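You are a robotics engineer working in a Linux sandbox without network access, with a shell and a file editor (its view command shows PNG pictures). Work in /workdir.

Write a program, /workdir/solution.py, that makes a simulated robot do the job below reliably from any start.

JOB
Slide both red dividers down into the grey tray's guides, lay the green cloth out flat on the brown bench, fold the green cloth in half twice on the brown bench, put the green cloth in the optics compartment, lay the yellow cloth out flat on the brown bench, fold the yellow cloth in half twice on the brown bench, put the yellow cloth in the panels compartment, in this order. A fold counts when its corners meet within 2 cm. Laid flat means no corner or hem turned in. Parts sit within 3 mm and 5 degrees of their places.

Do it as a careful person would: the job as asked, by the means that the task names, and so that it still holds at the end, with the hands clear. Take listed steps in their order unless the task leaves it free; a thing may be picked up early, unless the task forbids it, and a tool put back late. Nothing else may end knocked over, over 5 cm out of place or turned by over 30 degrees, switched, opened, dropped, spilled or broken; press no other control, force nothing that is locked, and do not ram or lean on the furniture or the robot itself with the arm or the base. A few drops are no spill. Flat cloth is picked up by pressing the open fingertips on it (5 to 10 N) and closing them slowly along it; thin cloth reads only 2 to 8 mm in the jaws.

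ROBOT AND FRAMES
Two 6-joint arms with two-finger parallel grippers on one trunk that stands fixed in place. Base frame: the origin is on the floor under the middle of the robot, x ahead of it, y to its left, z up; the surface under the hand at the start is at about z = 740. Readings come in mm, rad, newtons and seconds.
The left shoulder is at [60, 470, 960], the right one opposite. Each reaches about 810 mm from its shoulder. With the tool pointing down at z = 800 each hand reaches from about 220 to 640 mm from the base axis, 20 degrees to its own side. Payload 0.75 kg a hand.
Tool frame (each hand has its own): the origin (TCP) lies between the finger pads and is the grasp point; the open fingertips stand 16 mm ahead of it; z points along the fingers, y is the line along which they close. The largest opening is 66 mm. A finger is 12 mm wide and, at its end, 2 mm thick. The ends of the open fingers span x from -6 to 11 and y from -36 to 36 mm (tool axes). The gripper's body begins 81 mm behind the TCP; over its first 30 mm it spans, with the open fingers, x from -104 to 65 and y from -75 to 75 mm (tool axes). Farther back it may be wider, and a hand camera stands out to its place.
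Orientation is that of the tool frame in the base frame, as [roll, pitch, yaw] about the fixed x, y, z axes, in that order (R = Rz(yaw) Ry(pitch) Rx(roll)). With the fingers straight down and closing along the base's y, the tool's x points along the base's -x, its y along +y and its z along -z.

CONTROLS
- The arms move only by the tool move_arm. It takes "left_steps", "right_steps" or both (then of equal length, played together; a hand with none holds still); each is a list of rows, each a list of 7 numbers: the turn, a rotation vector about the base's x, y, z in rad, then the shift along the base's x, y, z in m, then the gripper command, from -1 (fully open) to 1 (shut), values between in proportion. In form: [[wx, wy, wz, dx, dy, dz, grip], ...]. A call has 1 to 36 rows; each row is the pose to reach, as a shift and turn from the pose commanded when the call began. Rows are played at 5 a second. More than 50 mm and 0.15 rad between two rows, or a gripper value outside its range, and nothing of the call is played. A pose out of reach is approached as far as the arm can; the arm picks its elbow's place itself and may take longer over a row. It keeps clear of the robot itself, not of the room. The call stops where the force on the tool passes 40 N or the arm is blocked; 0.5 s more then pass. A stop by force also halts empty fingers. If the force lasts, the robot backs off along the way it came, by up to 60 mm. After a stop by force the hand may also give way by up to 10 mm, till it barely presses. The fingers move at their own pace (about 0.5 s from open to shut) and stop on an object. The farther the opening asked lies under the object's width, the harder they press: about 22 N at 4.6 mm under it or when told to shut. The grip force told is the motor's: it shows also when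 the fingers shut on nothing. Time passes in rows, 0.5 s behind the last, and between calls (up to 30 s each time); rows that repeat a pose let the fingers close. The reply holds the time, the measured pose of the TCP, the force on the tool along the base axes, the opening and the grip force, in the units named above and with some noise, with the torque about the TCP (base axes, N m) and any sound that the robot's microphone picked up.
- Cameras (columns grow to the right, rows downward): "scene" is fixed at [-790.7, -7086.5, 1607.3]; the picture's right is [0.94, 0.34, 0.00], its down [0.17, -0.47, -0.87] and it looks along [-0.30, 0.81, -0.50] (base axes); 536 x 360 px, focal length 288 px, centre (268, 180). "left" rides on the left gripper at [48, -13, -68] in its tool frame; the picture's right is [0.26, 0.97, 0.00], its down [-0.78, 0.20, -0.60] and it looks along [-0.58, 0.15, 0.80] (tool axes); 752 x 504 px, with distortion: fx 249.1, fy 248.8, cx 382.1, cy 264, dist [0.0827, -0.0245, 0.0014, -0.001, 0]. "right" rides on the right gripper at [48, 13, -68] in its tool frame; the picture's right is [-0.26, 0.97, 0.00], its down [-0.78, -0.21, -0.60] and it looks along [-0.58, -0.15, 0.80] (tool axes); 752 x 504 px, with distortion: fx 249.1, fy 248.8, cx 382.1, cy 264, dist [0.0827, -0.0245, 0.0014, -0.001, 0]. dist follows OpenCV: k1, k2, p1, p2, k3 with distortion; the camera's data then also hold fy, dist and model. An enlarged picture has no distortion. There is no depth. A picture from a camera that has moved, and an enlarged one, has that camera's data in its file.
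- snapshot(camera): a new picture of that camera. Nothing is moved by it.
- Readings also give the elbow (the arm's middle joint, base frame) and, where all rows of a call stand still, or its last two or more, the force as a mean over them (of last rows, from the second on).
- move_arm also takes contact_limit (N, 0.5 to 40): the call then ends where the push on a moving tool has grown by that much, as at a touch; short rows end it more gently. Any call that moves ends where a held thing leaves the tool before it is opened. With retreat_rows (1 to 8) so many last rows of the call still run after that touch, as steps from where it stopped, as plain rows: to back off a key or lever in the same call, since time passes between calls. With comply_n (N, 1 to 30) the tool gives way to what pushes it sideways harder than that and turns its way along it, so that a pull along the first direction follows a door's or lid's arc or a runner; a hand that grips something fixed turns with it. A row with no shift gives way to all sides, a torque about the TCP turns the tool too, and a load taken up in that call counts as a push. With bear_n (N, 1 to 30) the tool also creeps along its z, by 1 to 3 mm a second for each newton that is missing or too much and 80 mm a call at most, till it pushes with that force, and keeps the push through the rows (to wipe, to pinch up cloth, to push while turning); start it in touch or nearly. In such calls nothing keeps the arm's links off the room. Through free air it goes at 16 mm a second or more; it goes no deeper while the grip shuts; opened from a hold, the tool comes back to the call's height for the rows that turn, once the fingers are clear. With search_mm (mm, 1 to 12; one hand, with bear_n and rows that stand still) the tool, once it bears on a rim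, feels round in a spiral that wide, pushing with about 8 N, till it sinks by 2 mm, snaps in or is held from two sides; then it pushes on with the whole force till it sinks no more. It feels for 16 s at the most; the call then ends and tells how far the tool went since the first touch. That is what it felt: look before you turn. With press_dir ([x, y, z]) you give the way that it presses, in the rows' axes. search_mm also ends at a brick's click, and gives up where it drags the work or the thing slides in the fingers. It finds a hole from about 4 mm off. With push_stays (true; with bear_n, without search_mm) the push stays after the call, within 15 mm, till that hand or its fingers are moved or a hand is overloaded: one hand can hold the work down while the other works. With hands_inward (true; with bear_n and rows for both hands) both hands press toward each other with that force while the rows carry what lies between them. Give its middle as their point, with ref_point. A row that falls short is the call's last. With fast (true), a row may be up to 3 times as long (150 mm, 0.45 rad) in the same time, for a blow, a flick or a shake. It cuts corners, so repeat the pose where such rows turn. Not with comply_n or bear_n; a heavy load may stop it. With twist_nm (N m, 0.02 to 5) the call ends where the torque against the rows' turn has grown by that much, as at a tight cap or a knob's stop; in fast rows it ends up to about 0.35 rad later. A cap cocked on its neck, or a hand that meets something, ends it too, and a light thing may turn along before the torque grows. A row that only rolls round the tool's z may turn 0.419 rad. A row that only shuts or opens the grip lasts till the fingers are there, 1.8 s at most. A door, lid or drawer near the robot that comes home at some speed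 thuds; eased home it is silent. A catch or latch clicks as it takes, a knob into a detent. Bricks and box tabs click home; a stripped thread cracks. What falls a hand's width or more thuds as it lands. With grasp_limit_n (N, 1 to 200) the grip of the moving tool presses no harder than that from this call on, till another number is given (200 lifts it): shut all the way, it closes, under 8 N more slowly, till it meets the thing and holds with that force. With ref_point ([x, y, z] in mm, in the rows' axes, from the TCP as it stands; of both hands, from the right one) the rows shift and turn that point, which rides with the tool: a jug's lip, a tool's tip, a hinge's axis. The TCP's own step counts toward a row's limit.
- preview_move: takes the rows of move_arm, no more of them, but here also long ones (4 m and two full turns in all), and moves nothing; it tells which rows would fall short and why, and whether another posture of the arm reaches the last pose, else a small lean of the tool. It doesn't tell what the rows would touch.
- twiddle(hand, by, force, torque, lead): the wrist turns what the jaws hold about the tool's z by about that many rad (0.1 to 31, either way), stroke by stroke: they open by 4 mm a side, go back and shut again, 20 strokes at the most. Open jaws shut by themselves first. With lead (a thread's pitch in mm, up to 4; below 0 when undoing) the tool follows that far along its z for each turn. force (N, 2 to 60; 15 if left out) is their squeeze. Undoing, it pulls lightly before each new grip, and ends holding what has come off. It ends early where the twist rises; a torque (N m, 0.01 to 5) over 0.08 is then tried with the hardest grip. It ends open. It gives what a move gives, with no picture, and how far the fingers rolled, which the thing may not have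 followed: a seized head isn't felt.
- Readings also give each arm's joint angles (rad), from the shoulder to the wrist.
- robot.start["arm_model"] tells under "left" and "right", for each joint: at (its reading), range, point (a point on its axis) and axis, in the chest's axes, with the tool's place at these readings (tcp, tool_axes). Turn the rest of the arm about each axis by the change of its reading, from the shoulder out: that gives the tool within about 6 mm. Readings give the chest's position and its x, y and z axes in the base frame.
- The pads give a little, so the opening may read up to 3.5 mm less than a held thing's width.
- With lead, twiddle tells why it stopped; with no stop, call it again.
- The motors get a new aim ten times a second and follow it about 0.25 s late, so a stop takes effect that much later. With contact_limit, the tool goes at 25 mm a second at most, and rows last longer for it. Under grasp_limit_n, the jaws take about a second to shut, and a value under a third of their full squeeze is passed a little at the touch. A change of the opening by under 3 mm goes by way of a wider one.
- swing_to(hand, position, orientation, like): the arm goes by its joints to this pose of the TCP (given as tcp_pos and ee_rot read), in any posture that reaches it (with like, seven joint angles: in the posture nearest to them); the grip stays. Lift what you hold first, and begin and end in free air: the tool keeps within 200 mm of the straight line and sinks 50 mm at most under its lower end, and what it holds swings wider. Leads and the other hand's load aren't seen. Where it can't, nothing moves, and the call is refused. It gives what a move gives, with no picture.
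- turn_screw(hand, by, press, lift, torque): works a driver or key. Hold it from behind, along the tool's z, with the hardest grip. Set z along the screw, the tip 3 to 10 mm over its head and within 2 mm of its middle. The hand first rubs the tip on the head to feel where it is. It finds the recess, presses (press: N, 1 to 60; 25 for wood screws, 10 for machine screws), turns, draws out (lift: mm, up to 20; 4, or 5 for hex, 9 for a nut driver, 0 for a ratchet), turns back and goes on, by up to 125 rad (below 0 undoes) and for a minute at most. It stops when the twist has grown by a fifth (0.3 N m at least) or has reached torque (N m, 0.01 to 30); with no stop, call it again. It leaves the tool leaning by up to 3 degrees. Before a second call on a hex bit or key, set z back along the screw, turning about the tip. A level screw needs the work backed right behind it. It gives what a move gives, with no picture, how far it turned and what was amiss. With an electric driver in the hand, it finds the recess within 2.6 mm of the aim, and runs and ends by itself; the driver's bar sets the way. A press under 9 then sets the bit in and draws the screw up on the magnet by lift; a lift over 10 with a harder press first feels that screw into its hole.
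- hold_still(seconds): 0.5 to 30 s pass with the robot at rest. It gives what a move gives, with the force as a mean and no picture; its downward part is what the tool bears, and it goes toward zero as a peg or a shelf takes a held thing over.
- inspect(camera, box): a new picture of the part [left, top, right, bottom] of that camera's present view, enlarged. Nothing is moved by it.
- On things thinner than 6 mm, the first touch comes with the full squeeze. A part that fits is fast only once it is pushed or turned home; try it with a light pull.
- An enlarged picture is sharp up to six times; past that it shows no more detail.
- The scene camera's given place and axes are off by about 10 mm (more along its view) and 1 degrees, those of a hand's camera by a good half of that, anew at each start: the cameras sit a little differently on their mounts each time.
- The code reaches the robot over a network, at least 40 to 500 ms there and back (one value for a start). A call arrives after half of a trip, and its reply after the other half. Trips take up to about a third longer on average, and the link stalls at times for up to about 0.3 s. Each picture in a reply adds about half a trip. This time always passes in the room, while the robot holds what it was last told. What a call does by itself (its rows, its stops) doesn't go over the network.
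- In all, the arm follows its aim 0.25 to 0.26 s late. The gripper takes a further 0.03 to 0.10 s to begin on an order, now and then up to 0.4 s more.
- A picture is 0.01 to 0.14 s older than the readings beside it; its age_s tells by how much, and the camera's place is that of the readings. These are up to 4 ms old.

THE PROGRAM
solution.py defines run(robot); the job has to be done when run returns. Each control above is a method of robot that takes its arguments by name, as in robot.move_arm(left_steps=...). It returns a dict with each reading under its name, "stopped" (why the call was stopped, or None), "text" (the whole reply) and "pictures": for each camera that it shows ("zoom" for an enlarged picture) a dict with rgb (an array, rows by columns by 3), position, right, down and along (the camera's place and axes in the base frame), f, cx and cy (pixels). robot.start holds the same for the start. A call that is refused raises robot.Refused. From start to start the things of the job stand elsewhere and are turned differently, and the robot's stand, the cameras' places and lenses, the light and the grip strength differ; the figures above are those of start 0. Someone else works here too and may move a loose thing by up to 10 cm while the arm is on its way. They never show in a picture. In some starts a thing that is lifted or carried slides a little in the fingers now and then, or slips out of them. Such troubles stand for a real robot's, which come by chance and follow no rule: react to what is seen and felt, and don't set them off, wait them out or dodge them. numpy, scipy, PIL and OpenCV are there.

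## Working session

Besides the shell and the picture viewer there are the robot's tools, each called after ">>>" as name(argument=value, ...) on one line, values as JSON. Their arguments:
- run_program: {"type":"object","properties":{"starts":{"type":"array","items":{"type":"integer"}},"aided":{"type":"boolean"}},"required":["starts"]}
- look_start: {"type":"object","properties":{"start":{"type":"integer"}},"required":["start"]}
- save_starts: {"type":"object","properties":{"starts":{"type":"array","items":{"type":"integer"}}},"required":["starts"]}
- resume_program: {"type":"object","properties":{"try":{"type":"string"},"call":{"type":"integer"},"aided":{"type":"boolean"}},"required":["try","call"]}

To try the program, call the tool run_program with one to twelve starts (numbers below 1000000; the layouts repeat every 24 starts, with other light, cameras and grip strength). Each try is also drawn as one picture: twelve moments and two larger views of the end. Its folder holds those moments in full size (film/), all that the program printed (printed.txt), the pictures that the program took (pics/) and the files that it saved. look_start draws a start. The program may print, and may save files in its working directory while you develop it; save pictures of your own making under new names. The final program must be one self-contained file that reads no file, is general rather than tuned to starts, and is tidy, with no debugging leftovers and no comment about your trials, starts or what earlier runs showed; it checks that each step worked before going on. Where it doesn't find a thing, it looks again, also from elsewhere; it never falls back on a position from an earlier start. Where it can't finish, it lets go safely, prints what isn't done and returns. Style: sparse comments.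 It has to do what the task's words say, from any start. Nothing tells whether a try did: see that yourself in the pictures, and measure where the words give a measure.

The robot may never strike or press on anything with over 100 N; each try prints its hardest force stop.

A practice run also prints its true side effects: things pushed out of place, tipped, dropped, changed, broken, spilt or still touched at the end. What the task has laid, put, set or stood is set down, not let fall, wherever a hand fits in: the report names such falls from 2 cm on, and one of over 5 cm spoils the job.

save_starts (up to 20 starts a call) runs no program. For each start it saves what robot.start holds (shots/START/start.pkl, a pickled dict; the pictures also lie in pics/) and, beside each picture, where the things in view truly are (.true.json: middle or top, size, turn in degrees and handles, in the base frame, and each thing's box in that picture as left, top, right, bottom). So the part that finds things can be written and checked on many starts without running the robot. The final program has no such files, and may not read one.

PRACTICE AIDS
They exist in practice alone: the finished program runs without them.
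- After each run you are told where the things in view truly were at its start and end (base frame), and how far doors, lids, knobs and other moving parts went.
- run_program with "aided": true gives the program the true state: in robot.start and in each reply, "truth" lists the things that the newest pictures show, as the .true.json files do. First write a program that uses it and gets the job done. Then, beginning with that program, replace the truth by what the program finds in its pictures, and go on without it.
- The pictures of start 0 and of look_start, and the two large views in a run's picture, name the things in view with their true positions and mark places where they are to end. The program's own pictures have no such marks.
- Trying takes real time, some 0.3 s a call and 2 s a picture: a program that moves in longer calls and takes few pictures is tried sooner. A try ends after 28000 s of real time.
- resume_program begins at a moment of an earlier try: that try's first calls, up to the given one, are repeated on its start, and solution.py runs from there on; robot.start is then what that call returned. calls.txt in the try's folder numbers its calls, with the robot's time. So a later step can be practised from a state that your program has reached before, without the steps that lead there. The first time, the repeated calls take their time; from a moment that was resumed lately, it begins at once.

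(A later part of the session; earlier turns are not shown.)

```bash
cd /workdir && cat src/p2_view.py src/p3_survey.py src/p4_cell.py
```

```text
# Silhouette edges of the finger on the tool's +y side, with the jaws shut.
FINGER_EDGES = np.array([[[17.2, 22.2, -30], [8.1, 1.9, 16]],
                         [[8.1, 0, 16], [-1.8, 0, 16]],
                         [[-1.8, 0, 16], [-22.2, 5.7, -40]]])
FINGER_PARTS = [np.array([[8.1, 0, 16], [8.1, 2, 16], [-1.8, 0, 16], [17.2, 22.2, -30], [17, 5, -30],
                          [-22.2, 5.7, -40], [-20, 25, -40]]),
                np.array([[15, 5, -22], [16, 20, -24], [21, 6, -33], [21, 28, -33], [26, 7, -44], [26, 36, -44],
                          [26, 7, -56], [26, 38, -56], [-22.2, 5.7, -40], [-34, 8, -70], [-30, 40, -70]], float)]


def sample(image, pixels):
    x = np.clip(np.rint(pixels[..., 0]), 0, image.shape[1] - 1).astype(int)
    y = np.clip(np.rint(pixels[..., 1]), 0, image.shape[0] - 1).astype(int)
    return image[y, x]


def disc(radius):
    return cv2.getStructuringElement(cv2.MORPH_ELLIPSE, (2 * int(radius) + 1,) * 2)


def grown(mask, radius):
    return cv2.dilate(mask.astype(np.uint8), disc(radius)) > 0


def shrunk(mask, radius):
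    return cv2.erode(mask.astype(np.uint8), disc(radius)) > 0


def opened(mask, radius):
    return grown(shrunk(mask, radius), radius)


def blobs(mask, least=1):
    """The connected parts of a mask, the largest first."""
    count, labels, stats, _ = cv2.connectedComponentsWithStats(mask.astype(np.uint8))
    order = sorted(range(1, count), key=lambda i: -stats[i, cv2.CC_STAT_AREA])
    return [labels == i for i in order[:12] if stats[i, cv2.CC_STAT_AREA] >= least]


def contours(mask, mode=cv2.RETR_LIST):
    return [c[:, 0].astype(float) for c in cv2.findContours(mask.astype(np.uint8), mode, cv2.CHAIN_APPROX_NONE)[0]]


def edge_points(mask, strength, stride):
    """Sub-pixel points on the straighter parts of a mask's outline, and their outward normals."""
    points, normals = [np.zeros((0, 2))], [np.zeros((0, 2))]
    for contour in contours(mask):
        if len(contour) >= 30:
            tangent = np.roll(contour, -4, 0) - np.roll(contour, 4, 0)
            keep = (norm(tangent) > 6.5) & (contour > 5).all(1) & (contour < np.array(mask.shape[::-1]) - 6).all(1)
            points.append(contour[keep][::stride])
            normals.append(across(unit(tangent))[keep][::stride])
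    points, normals = np.vstack(points), np.vstack(normals)
    offsets = np.arange(-4, 4.1, 0.5)
    probes = points[:, None] + normals[:, None] * offsets[:, None]
    drop = np.maximum(-np.diff(map_coordinates(strength, [probes[..., 1], probes[..., 0]], order=1)), 0)
    drop = np.maximum(drop - 0.4 * drop.max(1, keepdims=True), 0) + 1e-9
    return points + normals * (drop @ (offsets[:-1] + 0.25) / drop.sum(1))[:, None], normals


def finger_segments(width):
    near = FINGER_EDGES + [0, width / 2, 0]
    return np.concatenate([near, (near * [1, -1, 1])[:, ::-1]])


class Edges:
    """Edge points as rays in the camera's frame, each with the normal of its edge."""

    def __init__(self, rays, normals):
        self.rays, self.normals = rays, normals

    def misses(self, segments, p, R):
        a, b = (segments[:, 0] - p) @ R, (segments[:, 1] - p) @ R
        planes = unit(np.cross(a, b))
        beside = (self.rays @ np.cross(planes, a).T > 0) & (self.rays @ np.cross(b, planes).T > 0)
        return np.where(beside & (self.normals @ planes.T > 0.85), np.abs(self.rays @ planes.T), np.inf)

    def match(self, segments, p, R, tolerance):
        """The rays that lie near one of the projected segments, and which one each does."""
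        misses = self.misses(segments, p, R)
        near = misses.min(1) < tolerance
        return self.rays[near], misses.argmin(1)[near]

    def without(self, segments, p, R, tolerance):
        far = self.misses(segments, p, R).min(1) >= tolerance
        return Edges(self.rays[far], self.normals[far])


def edge_misses(rays, which, segments, p, R):
    return (rays * (unit(np.cross(segments[:, 0] - p, segments[:, 1] - p)) @ R)[which]).sum(1)


def evened(which, most=10):
    """Weights that keep a long edge from counting for more than a few points."""
    return np.minimum(1, most / np.bincount(which, minlength=1)[which])


def fit_box(box, sights, spread, tolerances, hollow=False):
    """Fits a box to (edges, p, R) sights; spread is that of its shifts and turns in its own axes.

    With hollow, the edges are those of the background, and face into the box.
    """
    def placed(x):
        return box.moved(box.R @ x[:3], box.R @ x[3:])

    x, matches = np.zeros(6), []
    for tolerance in tolerances:
        now, matches = placed(x), []
        for edges, p, R in sights:
            outline = now.outline(p)[:, ::-1 if hollow else 1]
            matches.append((*edges.match(now.corners()[outline], p, R, tolerance), outline, p, R))

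        def residuals(y):
            corners = placed(y).corners()
            return np.concatenate([edge_misses(rays, which, corners[outline], p, R)
                                   for rays, which, outline, p, R in matches])

        x = robust_fit(residuals, x, spread, tolerance / 4, steps=2,
                       weight=np.concatenate([evened(match[1], 6) for match in matches]))
    return placed(x), np.concatenate([np.bincount(match[1], minlength=6) for match in matches])


class View:
    """A hand camera's picture with its true pose."""

    def __init__(self, picture, arm):
        self.arm, self.rgb, self.width = arm, picture["rgb"], arm.width
        self.K = np.array([[picture["f"], 0, picture["cx"]], [0, picture.get("fy", picture["f"]), picture["cy"]],
                           [0, 0, 1.0]])
        self.dist = np.array(picture.get("dist", np.zeros(5)), float)
        self.told = np.array(picture["position"], float), camera_axes(picture)
        self.posture = arm.posture(arm.q)
        self.known_masks = None
        self.place()

    def place(self):
        self.p, self.R = self.arm.true_camera(self.posture, *self.told, self.arm.errors)

    def colours(self):
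        """The smoothed picture, its log red/green and green/blue ratios, and its brightness."""
        image = cv2.GaussianBlur(self.rgb.astype(np.float32), (0, 0), 0.9) + 4
        return image, np.log(image[..., 0] / image[..., 1]), np.log(image[..., 1] / image[..., 2]), image.max(2)

    def rays(self, pixels):
        if not len(pixels):
            return np.zeros((0, 3))
        flat = cv2.undistortPointsIter(np.array(pixels, float).reshape(-1, 1, 2), self.K, self.dist, None, None,
                                       (3, 30, 1e-6))[:, 0]
        return unit(np.c_[flat, np.ones(len(flat))])

    def pixels(self, local):
        depth = np.maximum(local[..., 2], 1e-3)
        x, y = local[..., 0] / depth, local[..., 1] / depth
        r = np.minimum(x * x + y * y, 3.6)
        k1, k2, p1, p2, k3 = self.dist
        bent = np.stack([x * k + 2 * p1 * x * y + p2 * (r + 2 * x * x), y * k + p1 * (r + 2 * y * y) + 2 * p2 * x * y], -1)
        return bent * np.diag(self.K)[:2] + self.K[:2, 2]

    def project(self, points):
        return self.pixels((points - self.p) @ self.R)

    def shows(self, pixels, margin=2):
        return ((pixels >= margin) & (pixels <= np.array(self.rgb.shape[1::-1]) - 1 - margin)).all(-1)

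    def on_plane(self, pixels, height=0.0):
        rays = self.rays(pixels) @ self.R.T
        return self.p + rays * ((BENCH_Z + height - self.p[2]) / np.minimum(rays[:, 2], -1e-3))[:, None]

    def fingers(self, margin=3):
        mask = np.zeros(self.rgb.shape[:2], np.uint8)
        p, R = self.arm.mount
        for side in (1, -1):
            for part in FINGER_PARTS:
                local = ((part + [0, self.width / 2, 0]) * [1, side, 1] - p) @ R
                local[:, 2] = np.maximum(local[:, 2], 3)
                hull = cv2.convexHull((local[:, :2] / local[:, 2:]).astype(np.float32))[:, 0]
                rim = np.linspace(hull, np.roll(hull, -1, 0), 12, axis=1).reshape(-1, 2)
                cv2.fillPoly(mask, [np.rint(self.pixels(np.c_[rim, np.ones(len(rim))])).astype(np.int32)], 1)
        return grown(mask, margin)

    def masks(self):
        """Where the picture shows each of the things, told by colour."""
        if self.known_masks:
            return self.known_masks
        _, u, v, value = self.colours()
        free = ~self.fingers(1)
        wood = (u > 0.07) & (u < 0.5) & (v > 0.09) & (v - 1.6 * u < 0.22) & (value > 45) & free
        masks = {"wood": wood,
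                 "red": (u > 0.36) & (v < np.minimum(0.6 * u, u - 0.25)) & (value > 35),
                 "green": (u < -0.12) & (v > 0.08) & (value > 25),
                 "yellow": (v - 1.6 * u > 0.27) & (u > -0.08) & (v > 0.35) & (value > 50)}
        masks = {name: opened(mask, 1) for name, mask in masks.items()}
        masks["grey"] = (np.abs(u) < 0.2) & (u < 0.1) & (v < 0.15) & free
        self.known_masks = masks
        return masks

    def edges(self, points, normals):
        rays = self.rays(points)
        planes = unit(np.cross(rays, self.rays(points + across(normals)) - rays))
        return Edges(rays, planes * np.sign(((self.rays(points + normals) - rays) * planes).sum(1))[:, None])

    def wood_edges(self):
        image, masks = self.colours()[0], self.masks()
        points, normals = edge_points(masks["wood"], image[..., 0] - image[..., 2], 4)
        outside = points + 4 * normals
        keep = sample(masks["grey"], outside) & ~sample(self.fingers(5), outside)
        return self.edges(points[keep], normals[keep])


class Plan:
    """A grid over the bench, seen from above."""

    def __init__(self, centre, reach, cell):
        self.cell = cell
        self.origin = np.array(centre[:2], float) - reach
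        x, y = (np.arange(int(n)) * cell for n in np.broadcast_to(reach, 2) * 2 / cell + 1)
        self.xy = self.origin + np.stack(np.meshgrid(x, y), -1)

    def lookup(self, view, height=0.0):
        """A function that lays a picture's mask onto the grid at this height."""
        pixels = view.project(raised(self.xy, height))
        inside = view.shows(pixels)
        return lambda mask: sample(mask, pixels) & inside

    def world(self, cells):
        return self.origin + np.asarray(cells) * self.cell

    def cells(self, xy):
        return (np.asarray(xy)[..., :2] - self.origin) / self.cell


def rectangle(xy):
    """Centre, heading of the long side and half sizes of the tightest rectangle."""
    centre, size, angle = cv2.minAreaRect(xy.astype(np.float32))
    yaw = np.radians(angle) + (np.pi / 2 if size[1] > size[0] else 0)
    return np.array(centre, float), wrap(yaw, np.pi), np.sort(size)[::-1] / 2
# Tip position (y to the arm's own side), yaw from the arm's bearing toward its side, outward lean.
SURVEY_POSES = [(330, 250, 1050, 0.5, -0.3), (330, 420, 1000, -1.3, -0.1), (480, 330, 900, -1.7, 0.25),
                (560, 200, 900, -0.6, 0.45), (520, 170, 960, 1.3, 0.3), (400, 150, 880, 2.2, 0.0),
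                (340, 170, 900, -0.7, 0.0), (430, 300, 980, 1.7, -0.1), (330, 250, 1040, -0.4, -0.25)]


def fit_mount(arm, views):
    """Finds where the camera sits on the hand, from the outline of the open fingers."""
    brightness = np.percentile([view.colours()[3] for view in views], 75, axis=0).astype(np.float32)
    dark = opened(brightness < 0.55 * np.median(brightness[60:200, 250:500]), 1)
    edges = views[0].edges(*edge_points(dark, -brightness, 1))
    segments = finger_segments(np.median([view.width for view in views]))
    p0, R0 = arm.told_mount

    def mount(x):
        return p0 + x[:3], R0 @ rot(x[3:])

    best = (0, None)
    for depth in (0, -10, 10):
        x = np.r_[R0[:, 2] * depth, 0, 0, 0]
        for tolerance in (0.15, 0.1, 0.06, 0.03, 0.015, 0.007):
            rays, which = edges.match(segments, *mount(x), tolerance)
            x = robust_fit(lambda y: edge_misses(rays, which, segments, *mount(y)), x, [6, 6, 9] + [0.008] * 3,
                           tolerance / 5, weight=evened(which))
        support = np.minimum(np.bincount(edges.match(segments, *mount(x), 0.004)[1], minlength=6), 40)
        if support.sum() > best[0] and (support > 5).sum() >= 5:
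            best = support.sum(), x
    if best[1] is None:
        raise Failure(f"the {arm.name} camera doesn't show its fingers")
    arm.mount = mount(best[1])
    arm.errors[15:] = np.r_[R0.T @ best[1][:3], best[1][3:]]
    trace("mount", arm.name, best)  #dbg


def woodiness(plan, views, height, kinds):
    """From 1 where a cell shows these kinds to -1 where it shows grey; nearer views count more."""
    wood, grey = np.zeros((2,) + plan.xy.shape[:2])
    for view in views:
        masks, laid = view.masks(), plan.lookup(view, height)
        weight = (300 / norm(raised(plan.xy) - view.p)) ** 4
        wood += weight * laid(np.any([masks[kind] for kind in kinds], axis=0))
        grey += weight * laid(masks["grey"])
    return (wood - grey) / (wood + grey + 1e-9)


class Scene:
    """The bench and the tray, fitted together with both arms' errors."""

    def __init__(self, arms, views):
        self.arms, self.sights = arms, []
        for arm in arms:
            fit_mount(arm, [view for view in views if view.arm is arm])
        self.priors = [np.r_[np.zeros(15), arm.errors[15:]] for arm in arms]
        for view in views:
            view.place()
            self.add(view)
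        self.sketch(views)
        self.refine((0.25, 0.18, 0.12, 0.08, 0.05, 0.03, 0.015, 0.008, 0.005))

    def add(self, view):
        self.sights.append((view.arm, view.posture, view.told, view.wood_edges()))

    def sketch(self, views):
        plan = Plan((550, 0), (600, 1100), 5)
        tops = blobs(opened(woodiness(plan, views, 0, ("wood", "green", "yellow", "red")) > 0, 2), 4000)
        if not tops:
            raise Failure("the bench isn't in sight")
        centre, yaw, half = rectangle(plan.xy[tops[0]])
        self.bench = Box(raised(centre, -15), rot_z(yaw), np.r_[half, 15])
        self.tray = self.sketch_tray(views)

    def sketch_tray(self, views):
        """The tray-sized patch of the bench that shows most grey, with most wood round it."""
        plan = Plan(self.bench.centre, np.ptp(self.bench.corners(), axis=0)[:2] / 2, 6)
        wood = woodiness(plan, views, TRAY_HALF[2], ("wood",)) * (self.bench.clearance(plan.xy) < -15)
        offsets, best = Plan((0, 0), 246, 6).xy, (-np.inf,)
        for yaw in np.arange(-15, 15) * np.pi / 30:
            gap = Box(np.zeros(3), rot_z(yaw), TRAY_HALF).clearance(offsets)
            score = cv2.filter2D(wood, -1, (gap < 30) - 2.0 * (gap < 0), borderType=cv2.BORDER_CONSTANT)
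            if score.max() > best[0]:
                best = score.max(), plan.xy.reshape(-1, 2)[score.argmax()], yaw
        return Box(raised(best[1], TRAY_HALF[2]), rot_z(best[2]), TRAY_HALF)

    def track_tray(self, views, guess=None):
        """Measures the tray anew, as it is loose; tells how far it has moved."""
        sights = [(view.wood_edges().without(self.bench.corners()[self.bench.outline(view.p)], view.p, view.R, 0.015),
                   view.p, view.R) for view in views]
        tray, support = fit_box(guess or self.tray, sights, [30, 30, 0.01, 1e-4, 1e-4, 0.1],
                                (0.3, 0.2, 0.12, 0.06, 0.03, 0.015, 0.008), hollow=True)
        share = support.sum() / max(sum(len(edges.rays) for edges, _, _ in sights), 1)
        moved = norm(tray.corners() - self.tray.corners()).max()
        trace("tray", tray.centre, np.degrees(heading(tray.R[:, 0])), support[support > 0], share, moved, [(t["centre"], t["yaw"]) for t in truth("cloth tray")])  #dbg
        if (support >= 4).sum() < (1 if moved < 3 else 2) or share < 0.5:
            raise Failure("the tray isn't where it was")
        self.tray = tray
        return moved

    def refine(self, tolerances=(0.01, 0.005)):
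        size = len(ERROR_SPREAD)
        for tolerance in tolerances:
            groups, weights = [], []
            for arm in self.arms:
                sights = [sight[1:] for sight in self.sights if sight[0] is arm]
                posture = [np.array(part) for part in zip(*(sight[0] for sight in sights))]
                told = [np.array(part) for part in zip(*(sight[1] for sight in sights))]
                rays, pairs, owners = [], [], []
                for i, (p, R) in enumerate(zip(*arm.true_camera(posture, *told, arm.errors))):
                    outline = np.vstack([self.bench.outline(p), self.tray.outline(p)[:, ::-1] + 8])
                    corners = np.vstack([self.bench.corners(), self.tray.corners()])
                    found, which = sights[i][2].match(corners[outline], p, R, tolerance)
                    rays.append(found)
                    pairs.append(outline[which])
                    owners.append(np.full(len(which), i))
                    weights.append(evened(which, 5))
                groups.append((arm, posture, told, np.vstack(rays), np.vstack(pairs), np.concatenate(owners)))

            def boxes(x):
                bench = self.bench.moved(np.r_[x[:2], 0], UP * x[2])
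                bench.half[:2] += x[3:5]
                return bench, self.tray.moved(np.r_[x[5:7], 0], UP * x[7])

            def residuals(x):
                corners, misses = np.vstack([box.corners() for box in boxes(x[2 * size:])]), []
                for errors, (arm, posture, told, rays, pairs, owners) in zip(np.split(x[:2 * size], 2), groups):
                    p, R = arm.true_camera(posture, *told, errors)
                    planes = unit(np.cross(corners[pairs[:, 0]] - p[owners], corners[pairs[:, 1]] - p[owners]))
                    misses.append((apply(R[owners], rays) * planes).sum(1))
                return np.concatenate(misses)

            x = robust_fit(residuals, np.r_[self.arms[0].errors, self.arms[1].errors, np.zeros(8)],
                           np.r_[ERROR_SPREAD, ERROR_SPREAD, 80, 80, 0.2, 80, 80, 80, 80, 0.2], tolerance / 4,
                           np.r_[self.priors[0], self.priors[1], np.zeros(8)], np.concatenate(weights), steps=2)
            self.misfit = np.median(np.abs(residuals(x)))
            self.support = sum(len(group[3]) for group in groups) / sum(len(sight[3].rays) for sight in self.sights)
            self.bench, self.tray = boxes(x[2 * size:])
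            self.arms[0].errors, self.arms[1].errors = np.split(x[:2 * size], 2)
        trace("scene", self.bench.centre, self.bench.half, heading(self.bench.R[:, 0]), self.tray.centre, heading(self.tray.R[:, 0]), "px", self.misfit * 250, self.support)  #dbg
TRAVEL_HEIGHT = 110.0
OVERVIEWS = (0, 4, 7, 8)


def survey_pose(arm, x, y, z, yaw, lean):
    tip = vec(x, y * arm.side, z)
    bearing = arm.bearing(tip)
    return tip, tool_rotation(bearing + arm.side * yaw, lean * direction(bearing))


def compartments(tray):
    """The middles of the two large compartments, the nearer one first."""
    return tray.centre[:2] + np.outer([-1, 1], tray.R[:2, 0]) * np.sign(tray.R[0, 0]) * COMPARTMENT_OFFSET


class Cell(Motion):
    """The robot at its bench: looking, and getting about safely."""

    def __init__(self, robot):
        super().__init__(robot)
        self.scene = None

    def snap(self, arm, around=None):
        """A picture of the arm's camera; given points, only the part that holds them, enlarged."""
        box = None
        if around is not None:
            blank = View(self.robot.start["pictures"][arm.name], arm)
            blank.told = arm.read_p + arm.read_R @ arm.told_mount[0], arm.read_R @ arm.told_mount[1]
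            blank.place()
            pixels, size = blank.project(around), np.array(blank.rgb.shape[1::-1])
            zoom = np.clip((size / np.ptp(pixels, axis=0)).min(), 1, 5)
            corner = np.clip((pixels.min(0) + pixels.max(0) - size / zoom) / 2, 0, size - size / zoom)
            box = [int(c) for c in np.r_[corner, corner + size / zoom]] if zoom > 1.3 else None
        reply = self.robot.inspect(camera=arm.name, box=box) if box else self.robot.snapshot(camera=arm.name)
        if not box:
            arm.follow(reply["pictures"][arm.name])
        view = View(reply["pictures"]["zoom" if box else arm.name], arm)
        trace_view(view, reply, "zoom" if box else "snap")  #dbg
        return view

    def survey(self):
        """Looks round from several postures and fits the scene and the arms' errors."""
        views = []
        for shift in (0.0, 0.3):
            for x, y, z, yaw, lean in SURVEY_POSES:
                self.move({arm: [survey_pose(arm, x, y, z, yaw - shift, lean)] for arm in self.arms}, rest=1)
                views += [self.snap(arm) for arm in self.arms]
            try:
                self.scene = Scene(self.arms, views)
            except Failure as failure:
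                print(failure)
                continue
            if self.scene.misfit < 0.0015 and self.scene.support > 0.6:
                views = [view for i, view in enumerate(views[-2 * len(SURVEY_POSES):]) if i // 2 in OVERVIEWS]
                for view in views:
                    view.place()
                return views
        raise Failure("the bench and the tray couldn't be measured")

    def rest_pose(self, arm):
        tip = vec(330, 330 * arm.side, BENCH_Z + 240)
        return tip, tool_rotation(arm.bearing(tip))

    def park(self, arm):
        if norm(arm.tip - self.rest_pose(arm)[0]) > 30:
            self.go({arm: self.rest_pose(arm)})

    def route(self, arm, tip, R, *opening, height=TRAVEL_HEIGHT):
        """Waypoints that rise to a safe height, cross, and come down to the pose."""
        here, now = arm.pose
        path, level = [], BENCH_Z + height
        if norm(tip[:2] - here[:2]) > 40 or norm(rotvec(R @ now.T)) > 0.5:
            if here[2] < level - 10:
                path.append((raised(here, height), now))
            if tip[2] < level - 10:
                path.append((raised(tip, height), R, *opening))
        return path + [(tip, R, *opening)]

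    def travel(self, goals, height, **options):
        """Moves the hands together, or one after the other where their ways cross."""
        routes = {arm: self.route(arm, *goal, height=height) for arm, goal in goals.items()}
        plans = [routes] + [routes | {late: [late.pose] * len(routes[early]) + routes[late]}
                            for early, late in permutations(routes, 2)]
        for plan in plans[:-1]:
            with suppress(Failure):
                return self.move(plan, **options)
        return self.move(plans[-1], **options)

    def go(self, goals, height=TRAVEL_HEIGHT, **options):
        if not self.travel(goals, height, **options):
            trace("go stopped")  #dbg
            self.move({arm: [(arm.tip + [25 * (stand_gap(*arm.pose) < 20), 0, 30], arm.pose[1])] for arm in goals})
            if not self.travel(goals, height + 30, **options):
                raise Failure("an arm is blocked on its way")

    def viewpoint(self, arm, target, height=430.0, back=230.0):
        """A pose with the camera this high and about this far back, the target clear of the fingers."""
        sight = unit(vec(-0.27, 0.11 * arm.side, 0.96))
        for extra in range(0, 500, 20):
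            way = direction(arm.bearing(target))
            eye = raised(target[:2] - way * (back + extra), height)
            pitch = np.arctan2(back + extra, eye[2] - target[2]) - np.arctan2(-sight[0], sight[2])
            R = tool_rotation(heading(way), pitch * way) @ rot(vec(np.arcsin(sight[1]), 0, 0))
            tip = eye + R @ (TIP - arm.mount[0])
            if arm.ease(tip, R) > 0.3:
                return tip, R
            if norm(eye[:2] - arm.shoulder[:2]) < 330:
                break
        return self.rest_pose(arm)

    def let_go(self):
        """Opens both hands where they are and draws them up and back."""
        for arm in self.arms:
            if arm.opening < 25:
                self.set_opening({arm: 28}, rows=2)
        self.go({arm: (*self.rest_pose(arm), MAX_OPENING) for arm in self.arms})

    def look_round(self):
        """Pictures of the whole working part of the bench."""
        views = []
        for x, y, z, yaw, lean in (SURVEY_POSES[i] for i in OVERVIEWS):
            self.go({arm: survey_pose(arm, x, y, z, yaw, lean) + (MAX_OPENING,) for arm in self.arms}, rest=1)
            views += [self.snap(arm) for arm in self.arms]
        self.scene.track_tray(views, self.scene.sketch_tray(views))
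        return views

    def look_into_tray(self):
        """Two pictures from over the tray's middle, facing either way across it."""
        arm, views = self.right, []
        for _ in range(3):
            for way in sorted((1, -1), key=lambda way: way * (arm.pose[1][:, 0] @ self.scene.tray.R[:, 1])):
                facing = way * self.scene.tray.R[:2, 1]
                tip = raised(self.scene.tray.centre[:2] - 50 * facing - 13 * across(facing), 150)
                R = arm.reaching(tip, heading(facing), lean=-0.15 * facing)
                if R is None:
                    raise Failure("the tray is out of reach")
                self.go({arm: (tip, R, MAX_OPENING)}, rest=1)
                views.append(self.snap(arm))
            if self.scene.track_tray(views[-2:]) < 15:
                break
        return views[-2:]

    def look_at_compartment(self, middle):
        arm = self.right
        self.go({arm: (*self.viewpoint(arm, raised(middle), height=300, back=60), MAX_OPENING)}, rest=1)
        return self.snap(arm, ring(middle, 130))
```

```bash
cd /workdir && cat src/p5_dividers.py src/p6_insert.py
```

```text
GRIP_INSET = 48.0
GRIP_DEPTH = 22.0


def red_edges(view, others=()):
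    """The outline of what is red, but for that of these other dividers."""
    image, masks = view.colours()[0], view.masks()
    points, normals = edge_points(masks["red"], image[..., 0] - 1.25 * image[..., 1], 2)
    outside = points + 4 * normals
    keep = ~sample(view.fingers(3) | masks["green"] | masks["yellow"], outside)
    edges = view.edges(points[keep], normals[keep])
    for box in others:
        edges = edges.without(box.corners()[box.outline(view.p)], view.p, view.R, 3.5 / norm(box.centre - view.p))
    return edges


def fit_held(box, pose, sights):
    """A divider in the fingers: where it was, unless a slid or turned one explains clearly more."""
    fits = [(1.12, fit_box(box, sights, [1.5, 0.5, 1.2, 0.02, 0.015, 0.008], (0.02, 0.01, 0.005))[0])]
    for angle in (0, 0.12, -0.12, 0.3, -0.3):
        turn = pose[1][:, 1] * angle
        guess = box.moved((rot(turn) - np.eye(3)) @ (box.centre - pose[0] + 10 * pose[1][:, 2]), turn)
        fits.append((1, fit_box(guess, sights, [8, 0.3, 6, 0.01, 0.12, 0.005], (0.12, 0.06, 0.03, 0.015, 0.008, 0.004))[0]))

    def support(fit):
        which = [edges.match(fit.corners()[fit.outline(p)], p, R, 0.006)[1] for edges, p, R in sights]
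        return np.sqrt(np.bincount(np.concatenate(which), minlength=1)).sum()

    trace("fit_held", [round(support(fit), 1) for _, fit in fits])  #dbg
    return max(fits, key=lambda fit: fit[0] * support(fit[1]))[1]


def red_share(box, views):
    """The share of the box that shows red, of what no finger hides."""
    inner = np.array([[x, y, z] for x in np.linspace(-0.93, 0.93, 15) for y in (-0.4, 0.4) for z in (-0.7, 0, 0.7)])
    red = seen = 0
    for view in views:
        pixels = view.project(box.centre + (inner * box.half) @ box.R.T)
        masks = view.masks()
        clear = view.shows(pixels) & ~sample(view.fingers(3) | masks["green"] | masks["yellow"], pixels)
        red, seen = red + sample(masks["red"], pixels)[clear].sum(), seen + clear.sum()
    return red / max(seen, 20)


def stands(box):
    return abs(box.R[2, 2]) > 0.94


def find_dividers(views, bench):
    """The dividers that the views show, standing or lying, as boxes."""
    plan = Plan(bench.centre, np.ptp(bench.corners(), axis=0)[:2] / 2, 3)
    heights = (8, 22, 38, 55)
    red, seen = np.zeros((2, len(heights)) + plan.xy.shape[:2])
    for view in views:
        masks = view.masks()
        clear = ~(view.fingers(3) | masks["green"] | masks["yellow"])
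        for i, height in enumerate(heights):
            laid = plan.lookup(view, height)
            red[i] += laid(masks["red"])
            seen[i] += laid(clear)
    filled = (red >= 0.7 * seen) & (red >= 1)
    sights = [(red_edges(view), view.p, view.R) for view in views]
    standing, flat = np.eye(3), rot(vec(np.pi / 2, 0, 0))
    found = []
    for cases, least in (([(filled[:3].all(0), standing, 22)], 0.88),
                         ([(filled[0], flat, 7), (filled[1], flat, 24), (filled[2], flat, 40),
                           (filled[1:3].all(0), standing, 30), (filled[2:].all(0), standing, 52)], 0.7)):
        boxes = [fit_box(guess, sights, [15, 6, 6, 0.3, 0.1, 0.1], (0.06, 0.03, 0.015, 0.008, 0.005))[0]
                 for footprint, *pose in cases for guess in divider_guesses(plan, footprint, *pose)]
        boxes = [box for box in boxes if red_share(box, views) > 0.8]
        while boxes and len(found) < 2:
            support, share, box = max(((*explained(box, sights), box) for box in boxes), key=lambda fit: fit[0] * fit[1] ** 2)
            trace("candidate", box.centre, box.R[2], support, share)  #dbg
            boxes.remove(box)
            if support > 40 and share > least and all(norm(other.centre - box.centre) > 25 for other in found):
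                found.append(box)
                sights = [(edges.without(box.corners()[box.outline(p)], p, R, 0.012), p, R) for edges, p, R in sights]
        if len(found) == 2:
            break
    trace("dividers", [(b.centre, round(np.degrees(heading(b.R[:, 0])), 1), round(b.R[2, 2], 2)) for b in found])  #dbg
    return found


def divider_guesses(plan, footprint, posture, height):
    for blob in blobs(footprint, 60)[:3]:
        xy = plan.xy[blob]
        for _ in range(2):
            if len(xy) >= 60:
                centre, yaw, reach = longest_strip(xy, 2 * np.abs(posture[1]) @ DIVIDER_HALF)
                for along in (reach[0] + DIVIDER_HALF[0], reach[1] - DIVIDER_HALF[0]):
                    guess = Box(raised(centre + direction(yaw) * along, height), rot_z(yaw) @ posture, DIVIDER_HALF)
                    yield guess
                xy = xy[guess.clearance(xy) > 8]


def explained(box, sights):
    """How many edge points lie right on a box's outline, and their share of those round it."""
    counts = [sum(len(edges.match(box.corners()[box.outline(p)], p, R, tolerance)[0]) for edges, p, R in sights)
              for tolerance in (0.005, 0.04)]
    return counts[0], counts[0] / max(counts[1], 1)


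def longest_strip(xy, width):
    """The middle, heading and ends of the strip of this width that holds most of the points."""
    best = (0,)
    for yaw in np.arange(0, np.pi, 0.03):
        side = np.sort(xy @ across(direction(yaw)))
        counts = np.searchsorted(side, side + width) - np.arange(len(side))
        if counts.max() > best[0]:
            best = counts.max(), yaw, side[counts.argmax()] + width / 2
    _, yaw, side = best
    inside = xy[np.abs(xy @ across(direction(yaw)) - side) <= width / 2 + 0.1]
    along = (inside - inside.mean(0)) @ direction(yaw)
    return inside.mean(0), yaw, (along.min(), along.max())


def cloth_near(views, points, radius=14):
    """Whether most views that show the surroundings of one of these points show cloth there."""
    ring = points[:, None, :2] + radius * direction(np.arange(8) * np.pi / 4)
    cloth = seen = 0
    for view in views:
        pixels, masks = view.project(raised(ring, 6)), view.masks()
        shown = [sample(mask, pixels) & view.shows(pixels) for mask in (masks["green"] | masks["yellow"], masks["wood"])]
        cloth, seen = cloth + shown[0], seen + (shown[0] | shown[1])
    return bool((cloth > 0.75 * seen).any())
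CARRY_HEIGHT = 57.0
GUIDE_HEIGHT = 29.0
ROUNDS = 8
# Steps into the guides: shift along, and place and depth of the leading lower edge; roll.
ENTRY = [(0, -4, 5, 0.27), (3.5, -4, 5.5, 0.27), (-3.5, -3.5, 6, 0.27), (0, -2, 6.5, 0.27), (0, 3.5, 9, 0.27),
         (0, 2, 13, 0.1), (0, 0, 16, 0)]


def in_hand(box, pose):
    return Box((box.centre - pose[0]) @ pose[1], pose[1].T @ box.R, box.half)


def in_world(held, pose):
    return Box(pose[0] + pose[1] @ held.centre, pose[1] @ held.R, held.half)


def hand_for(held, box):
    """The hand's pose that puts the held thing where this box is."""
    R = box.R @ held.R.T
    return box.centre - R @ held.centre, R


def upright(xy, yaw, foot=0.0):
    return Box(raised(xy, foot + DIVIDER_HALF[2]), rot_z(yaw), DIVIDER_HALF)


def ends(box):
    return box.centre + np.outer([1, -1], box.R[:, 0]) * DIVIDER_HALF[0]


def gap_to(box, other):
    return min(norm(ends(box) - ends(other)).max(), norm(ends(box) - ends(other)[::-1]).max())


def in_guides(box, slot, height=2.5):
    """Whether a divider stands in this slot with neither end more than this above its seat."""
    along, aside, above = np.abs(slot.local(ends(box))).max(0)
    return stands(box) and along < DIVIDER_HALF[0] + 7 and aside < 8 and above < height


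class DividerWork:
    def __init__(self, cell, views):
        self.cell, self.held = cell, None
        self.take_stock(views)

    def slot(self, side):
        tray = self.cell.scene.tray
        return upright(tray.centre + side * SLOT_OFFSET * tray.R[:, 0], heading(tray.R[:, 1]), TRAY_FLOOR - BENCH_Z)

    def take_stock(self, views):
        self.views = views
        found = find_dividers(views, self.cell.scene.bench)
        self.loose = [box for box in found if self.cell.scene.tray.clearance(box.centre) > 0]
        self.empty = [1, -1]
        if len(self.loose) < 2:
            self.check_tray()

    def check_tray(self):
        """Looks into the tray from two sides and presses down what stands high in its guides."""
        cell, arm = self.cell, self.cell.right
        for attempt in range(4):
            views = cell.look_into_tray()
            sights = [(red_edges(view), view.p, view.R) for view in views]
            fitted = {side: fit_box(self.slot(side), sights, [1.5, 1.5, 10, 0.02, 0.08, 0.01],
                                    (0.06, 0.03, 0.015, 0.008, 0.004)) for side in (1, -1)}
            fitted = {side: box for side, (box, support) in fitted.items() if support.sum() > 40
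                      and red_share(box, views) > 0.65 and in_guides(box, self.slot(side), GUIDE_HEIGHT - 3)}
            trace("in tray", {side: self.slot(side).local(ends(box)) for side, box in fitted.items()}, [(t["centre"], t["tilt"]) for t in truth("divider")])  #dbg
            [trace_box(view, *fitted.values()) for view in views]  #dbg
            high = [box for side, box in fitted.items() if not in_guides(box, self.slot(side))]
            if not high or attempt == 3:
                break
            for box in high:
                self.press_down(arm, box)
        self.empty = [side for side in (1, -1) if side not in fitted or not in_guides(fitted[side], self.slot(side))]
        self.loose = [box for box in self.loose if cell.scene.tray.clearance(box.centre) > 0] + high
        if len(self.loose) < len(self.empty):
            self.loose += [box for box in find_dividers(views, cell.scene.bench) if cell.scene.tray.clearance(box.centre) <= 0
                           and all(norm(box.centre - other.centre) > 15 for other in fitted.values())]

    def press_down(self, arm, box):
        cell = self.cell
        spot = box.centre + (max(ends(box), key=lambda end: end[2]) - box.centre) * 0.7 + UP * DIVIDER_HALF[2]
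        R = tool_rotation(arm.bearing(spot) + wrap(heading(box.R[:, 1]) - arm.bearing(spot), np.pi))
        cell.go({arm: (spot + 12 * UP, R, 0)}, rest=1)
        cell.settle({arm: (spot + 8 * UP, R)})
        cell.move({arm: [(raised(spot, TRAY_FLOOR - BENCH_Z + 2 * DIVIDER_HALF[2] - 12), R)]}, step=4, rest=1)
        cell.move({arm: [(spot + 30 * UP, R)]}, step=15)

    def run(self):
        for _ in range(ROUNDS):
            try:
                if self.empty:
                    self.advance()
                    if not self.empty:
                        self.check_tray()
                if not self.empty:
                    return
            except Failure as failure:
                trace("FAIL", failure)  #dbg
                self.recover()
        raise Failure("the dividers aren't both in their guides")

    def recover(self):
        for arm in self.cell.arms:
            if self.held and arm.opening == 0 and arm.width > 7:
                box = in_world(self.held, arm.pose)
                if self.cell.scene.tray.clearance(box.centre) > 0 or box.corners()[:, 2].min() > TRAY_FLOOR + GUIDE_HEIGHT + 5:
                    self.cell.move({arm: [(raised(arm.tip, CARRY_HEIGHT + 25), arm.pose[1])]}, step=12)
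                    with suppress(Failure):
                        self.set_aside(arm)
        self.held = None
        self.cell.let_go()
        self.take_stock(self.cell.look_round())

    def advance(self):
        """Puts one divider in, or brings it to where the right hand can take it."""
        cell = self.cell
        for arm in (cell.right, cell.left):
            grips = [(grip[0], box) for box in self.loose if stands(box) for grip in [self.grip(arm, box)] if grip]
            if grips:
                break
        else:
            raise Failure("no divider can be taken")
        self.pick(arm, min(grips, key=lambda option: option[0])[1])
        if arm is cell.right:
            self.insert(arm, self.empty[0])
        else:
            self.set_aside(arm)

    def grip(self, arm, box):
        """Cost, tip and orientation of the plainest way to take a standing divider, or None."""
        axis, options = unit(box.R[:2, 0]), []
        others = [other for other in self.loose if other is not box]
        if self.cell.scene.tray.clearance(box.centre) > -20:
            others.append(self.cell.scene.tray)
        for way in (axis, -axis):
            for inset in (GRIP_INSET, 32, 68, 88, 18):
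                tip = box.centre - np.r_[way, 0] * (DIVIDER_HALF[0] - inset) + UP * (DIVIDER_HALF[2] - GRIP_DEPTH)
                fingers = tip[:2] + np.outer([-18, 18], across(way))
                room = min([other.clearance(fingers).min() for other in others] + [30])
                cost = abs(inset - GRIP_INSET) / 80 + max(0, 20 - room) / 8 + 2 * cloth_near(self.views, fingers)
                options += [(cost + abs(along) + 3 * abs(aside), tip, heading(way), along * way + aside * across(way))
                            for along in np.arange(-3, 4) * 0.15 for aside in np.arange(-3, 4) * 0.1
                            if abs(aside) < 0.25 or arm is self.cell.left]
        for cost, tip, yaw, lean in sorted(options, key=lambda option: option[0]):
            R = tool_rotation(yaw, lean)
            if arm.ease(tip + 70 * UP, R) > 0 and min(arm.ease(tip + h * UP, R, exact=True) for h in (0, 70)) > 0.2:
                return cost, tip, R
        return None

    def others(self):
        return self.loose + [self.slot(side) for side in (1, -1) if side not in self.empty]

    def refit(self, box, view, spread):
        found, support = fit_box(box, [(red_edges(view, self.others()), view.p, view.R)], spread,
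                                 (0.12, 0.06, 0.03, 0.015, 0.008, 0.004))
        share = red_share(found, [view])
        trace("refit", box.local(found.centre), np.degrees(rotvec(box.R.T @ found.R)), support, share)  #dbg
        trace_box(view, box, found)  #dbg
        if support.sum() < 30 or share < 0.45:
            raise Failure("the divider isn't where it should be")
        return found

    def pick(self, arm, box):
        cell = self.cell
        self.loose.remove(box)
        for _ in range(3):
            grip = self.grip(arm, box)
            if grip is None:
                raise Failure("the divider is out of reach")
            _, tip, R = grip
            cell.park(cell.other(arm))
            cell.go({arm: (tip + 50 * UP, R, 44)}, rest=1)
            before, box = box, self.refit(box, cell.snap(arm), [10, 10, 1.5, 0.01, 0.02, 0.1])
            if gap_to(before, box) < 8:
                break
        tip = box.centre + box.R[:, 0] * box.local(tip)[0] + UP * (DIVIDER_HALF[2] - GRIP_DEPTH)
        if not cell.move({arm: [(tip + 30 * UP, R, 34), (tip, R)]}, step=12, rest=1):
            raise Failure("the fingers met something over the divider")
        cell.set_opening({arm: 0}, rows=3)
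        trace("grasp", arm.name, arm.width, arm.tip - tip, yaw_and_lean(R)[1], box.local(tip))  #dbg
        if not 7 < arm.width < 16:
            raise Failure("the fingers missed the divider")
        held = in_hand(box, arm.pose)
        side, along = vec(0, np.sign(held.R[1, 1]), 0), unit(held.R[:, 0] * [1, 0, 1])
        self.held = Box(held.centre * [1, 0, 1], np.stack([along, side, np.cross(along, side)], 1), DIVIDER_HALF)
        lift = max(CARRY_HEIGHT + BENCH_Z - box.corners()[:, 2].min(), 20)
        cell.move({arm: [(tip + lift * UP, R)]}, step=14, rest=1)
        if self.check_hold(arm).corners()[:, 2].min() < BENCH_Z + 20:
            raise Failure("the divider didn't come up")

    def carry(self, arm, boxes, **options):
        return self.cell.move({arm: [hand_for(self.held, box) for box in boxes]}, rest=1, **options)

    def check_hold(self, arm, view=None):
        """Measures how the divider sits in the fingers, and gives its place."""
        if arm.width < 7:
            raise Failure("the divider slipped out")
        view = view or self.cell.snap(arm)
        seen = fit_held(in_world(self.held, arm.pose), arm.pose, [(red_edges(view, self.others()), view.p, view.R)])
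        trace_box(view, in_world(self.held, arm.pose), seen)  #dbg
        if red_share(seen, [view]) < 0.45:
            raise Failure("the divider has turned in the fingers")
        self.held = in_hand(seen, arm.pose)
        trace("held", self.held.centre, "world", seen.centre, np.degrees(rotvec(seen.R)), [(t["centre"], t["yaw"], t["tilt"]) for t in truth("divider")])  #dbg
        return seen

    def half_turn(self, arm, place):
        """No turn or a half turn of the place, whichever the hand takes better."""
        def merit(turn):
            tip, R = hand_for(self.held, place.moved(UP * CARRY_HEIGHT, turn))
            return 6 * min(arm.ease(tip, R), 0.6) - abs(arm.joints(tip - R @ TIP, R)[0][5] - arm.q[5]) / 2

        return max((0 * UP, np.pi * UP), key=merit)

    def insert(self, arm, side):
        cell = self.cell
        turn = self.half_turn(arm, self.slot(side))
        shifts = [0, 3, -3, 0, 5.5, -5.5]
        for _ in range(8):
            self.carry(arm, [self.slot(side).moved(UP * (CARRY_HEIGHT - 4), turn)], step=28)
            view = cell.snap(arm)
            self.check_hold(arm, view)
            if cell.scene.track_tray([view]) < 10 and shifts \
                    and self.enter(arm, self.slot(side).moved(shifts.pop(0) * self.slot(side).R[:, 0], turn)):
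                break
        else:
            raise Failure("the divider doesn't go into its guides")
        here = in_world(self.held, arm.pose)
        self.carry(arm, [upright(here.centre, heading(here.R[:, 0]), TRAY_FLOOR - BENCH_Z - 2)], step=5)
        self.release(arm)
        self.empty.remove(side)

    def enter(self, arm, slot):
        """Dips one lower edge into the guides, slides it up to their ribs and rights the divider."""
        inward = np.sign((arm.shoulder - slot.centre) @ slot.R[:, 1])
        edge = DIVIDER_HALF * [0, inward, -1]

        def place(along, aside, depth, roll):
            R = slot.R @ rot(vec(-inward * roll, 0, 0))
            return Box(slot.centre + slot.R @ (edge + [along, inward * aside, GUIDE_HEIGHT - depth]) - R @ edge, R, slot.half)

        over = place(0, ENTRY[0][1], -6, ENTRY[0][3])
        self.carry(arm, [over.moved(8 * UP), over], step=10, turn=0.08)
        self.cell.settle({arm: hand_for(self.held, over)}, within=1.3, tries=2)
        trace("over", over.local(in_world(self.held, arm.pose).centre))  #dbg
        free = self.carry(arm, [place(*step) for step in ENTRY], step=3.5, turn=0.05)
        trace("entered", slot.local(ends(in_world(self.held, arm.pose))), arm.force)  #dbg
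        if free and arm.width > 7 and in_guides(in_world(self.held, arm.pose), slot, GUIDE_HEIGHT - 8):
            return True
        self.cell.move({arm: [(arm.tip + 28 * UP, arm.pose[1])]}, step=10)
        return False

    def release(self, arm):
        self.cell.set_opening({arm: 28}, rows=2)
        self.cell.move({arm: [(arm.tip + 35 * UP, arm.pose[1]), (arm.tip + 75 * UP, arm.pose[1], 50)]}, step=18, rest=1)
        self.held = None

    def set_aside(self, arm):
        """Stands the held divider on a free place that both hands reach."""
        cell, options = self.cell, []
        for x in range(300, 561, 20):
            for y in range(-120, 121, 20):
                for yaw in np.arange(-3, 3) * np.pi / 3 + np.pi / 2:
                    points = vec(x, y) + np.outer(np.linspace(-90, 90, 7), direction(yaw))
                    room = min([other.clearance(points).min() for other in self.loose + [cell.scene.tray]]
                               + [-cell.scene.bench.clearance(points).max(), 45])
                    far = norm(points[2:5] - cell.right.shoulder[:2]).min()
                    options.append((max(far, 560) - 6 * room + 20 * abs(np.cos(yaw)), yaw, points))
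        for _, yaw, points in sorted(options, key=lambda option: option[0]):
            place = upright(points[3], yaw)
            if min(arm.ease(*hand_for(self.held, place.moved(UP * h))) for h in (0, CARRY_HEIGHT)) > 0.3 \
                    and not cloth_near(self.views, points):
                break
        else:
            raise Failure("there is no place for the divider")
        self.carry(arm, [place.moved(UP * CARRY_HEIGHT)], step=28)
        self.check_hold(arm)
        self.carry(arm, [place.moved(UP * 10)], step=15)
        self.carry(arm, [place.moved(-UP * 2)], step=4)
        self.release(arm)
        self.loose.append(self.refit(place, cell.snap(arm), [3, 3, 4, 0.03, 0.05, 0.03]))
```

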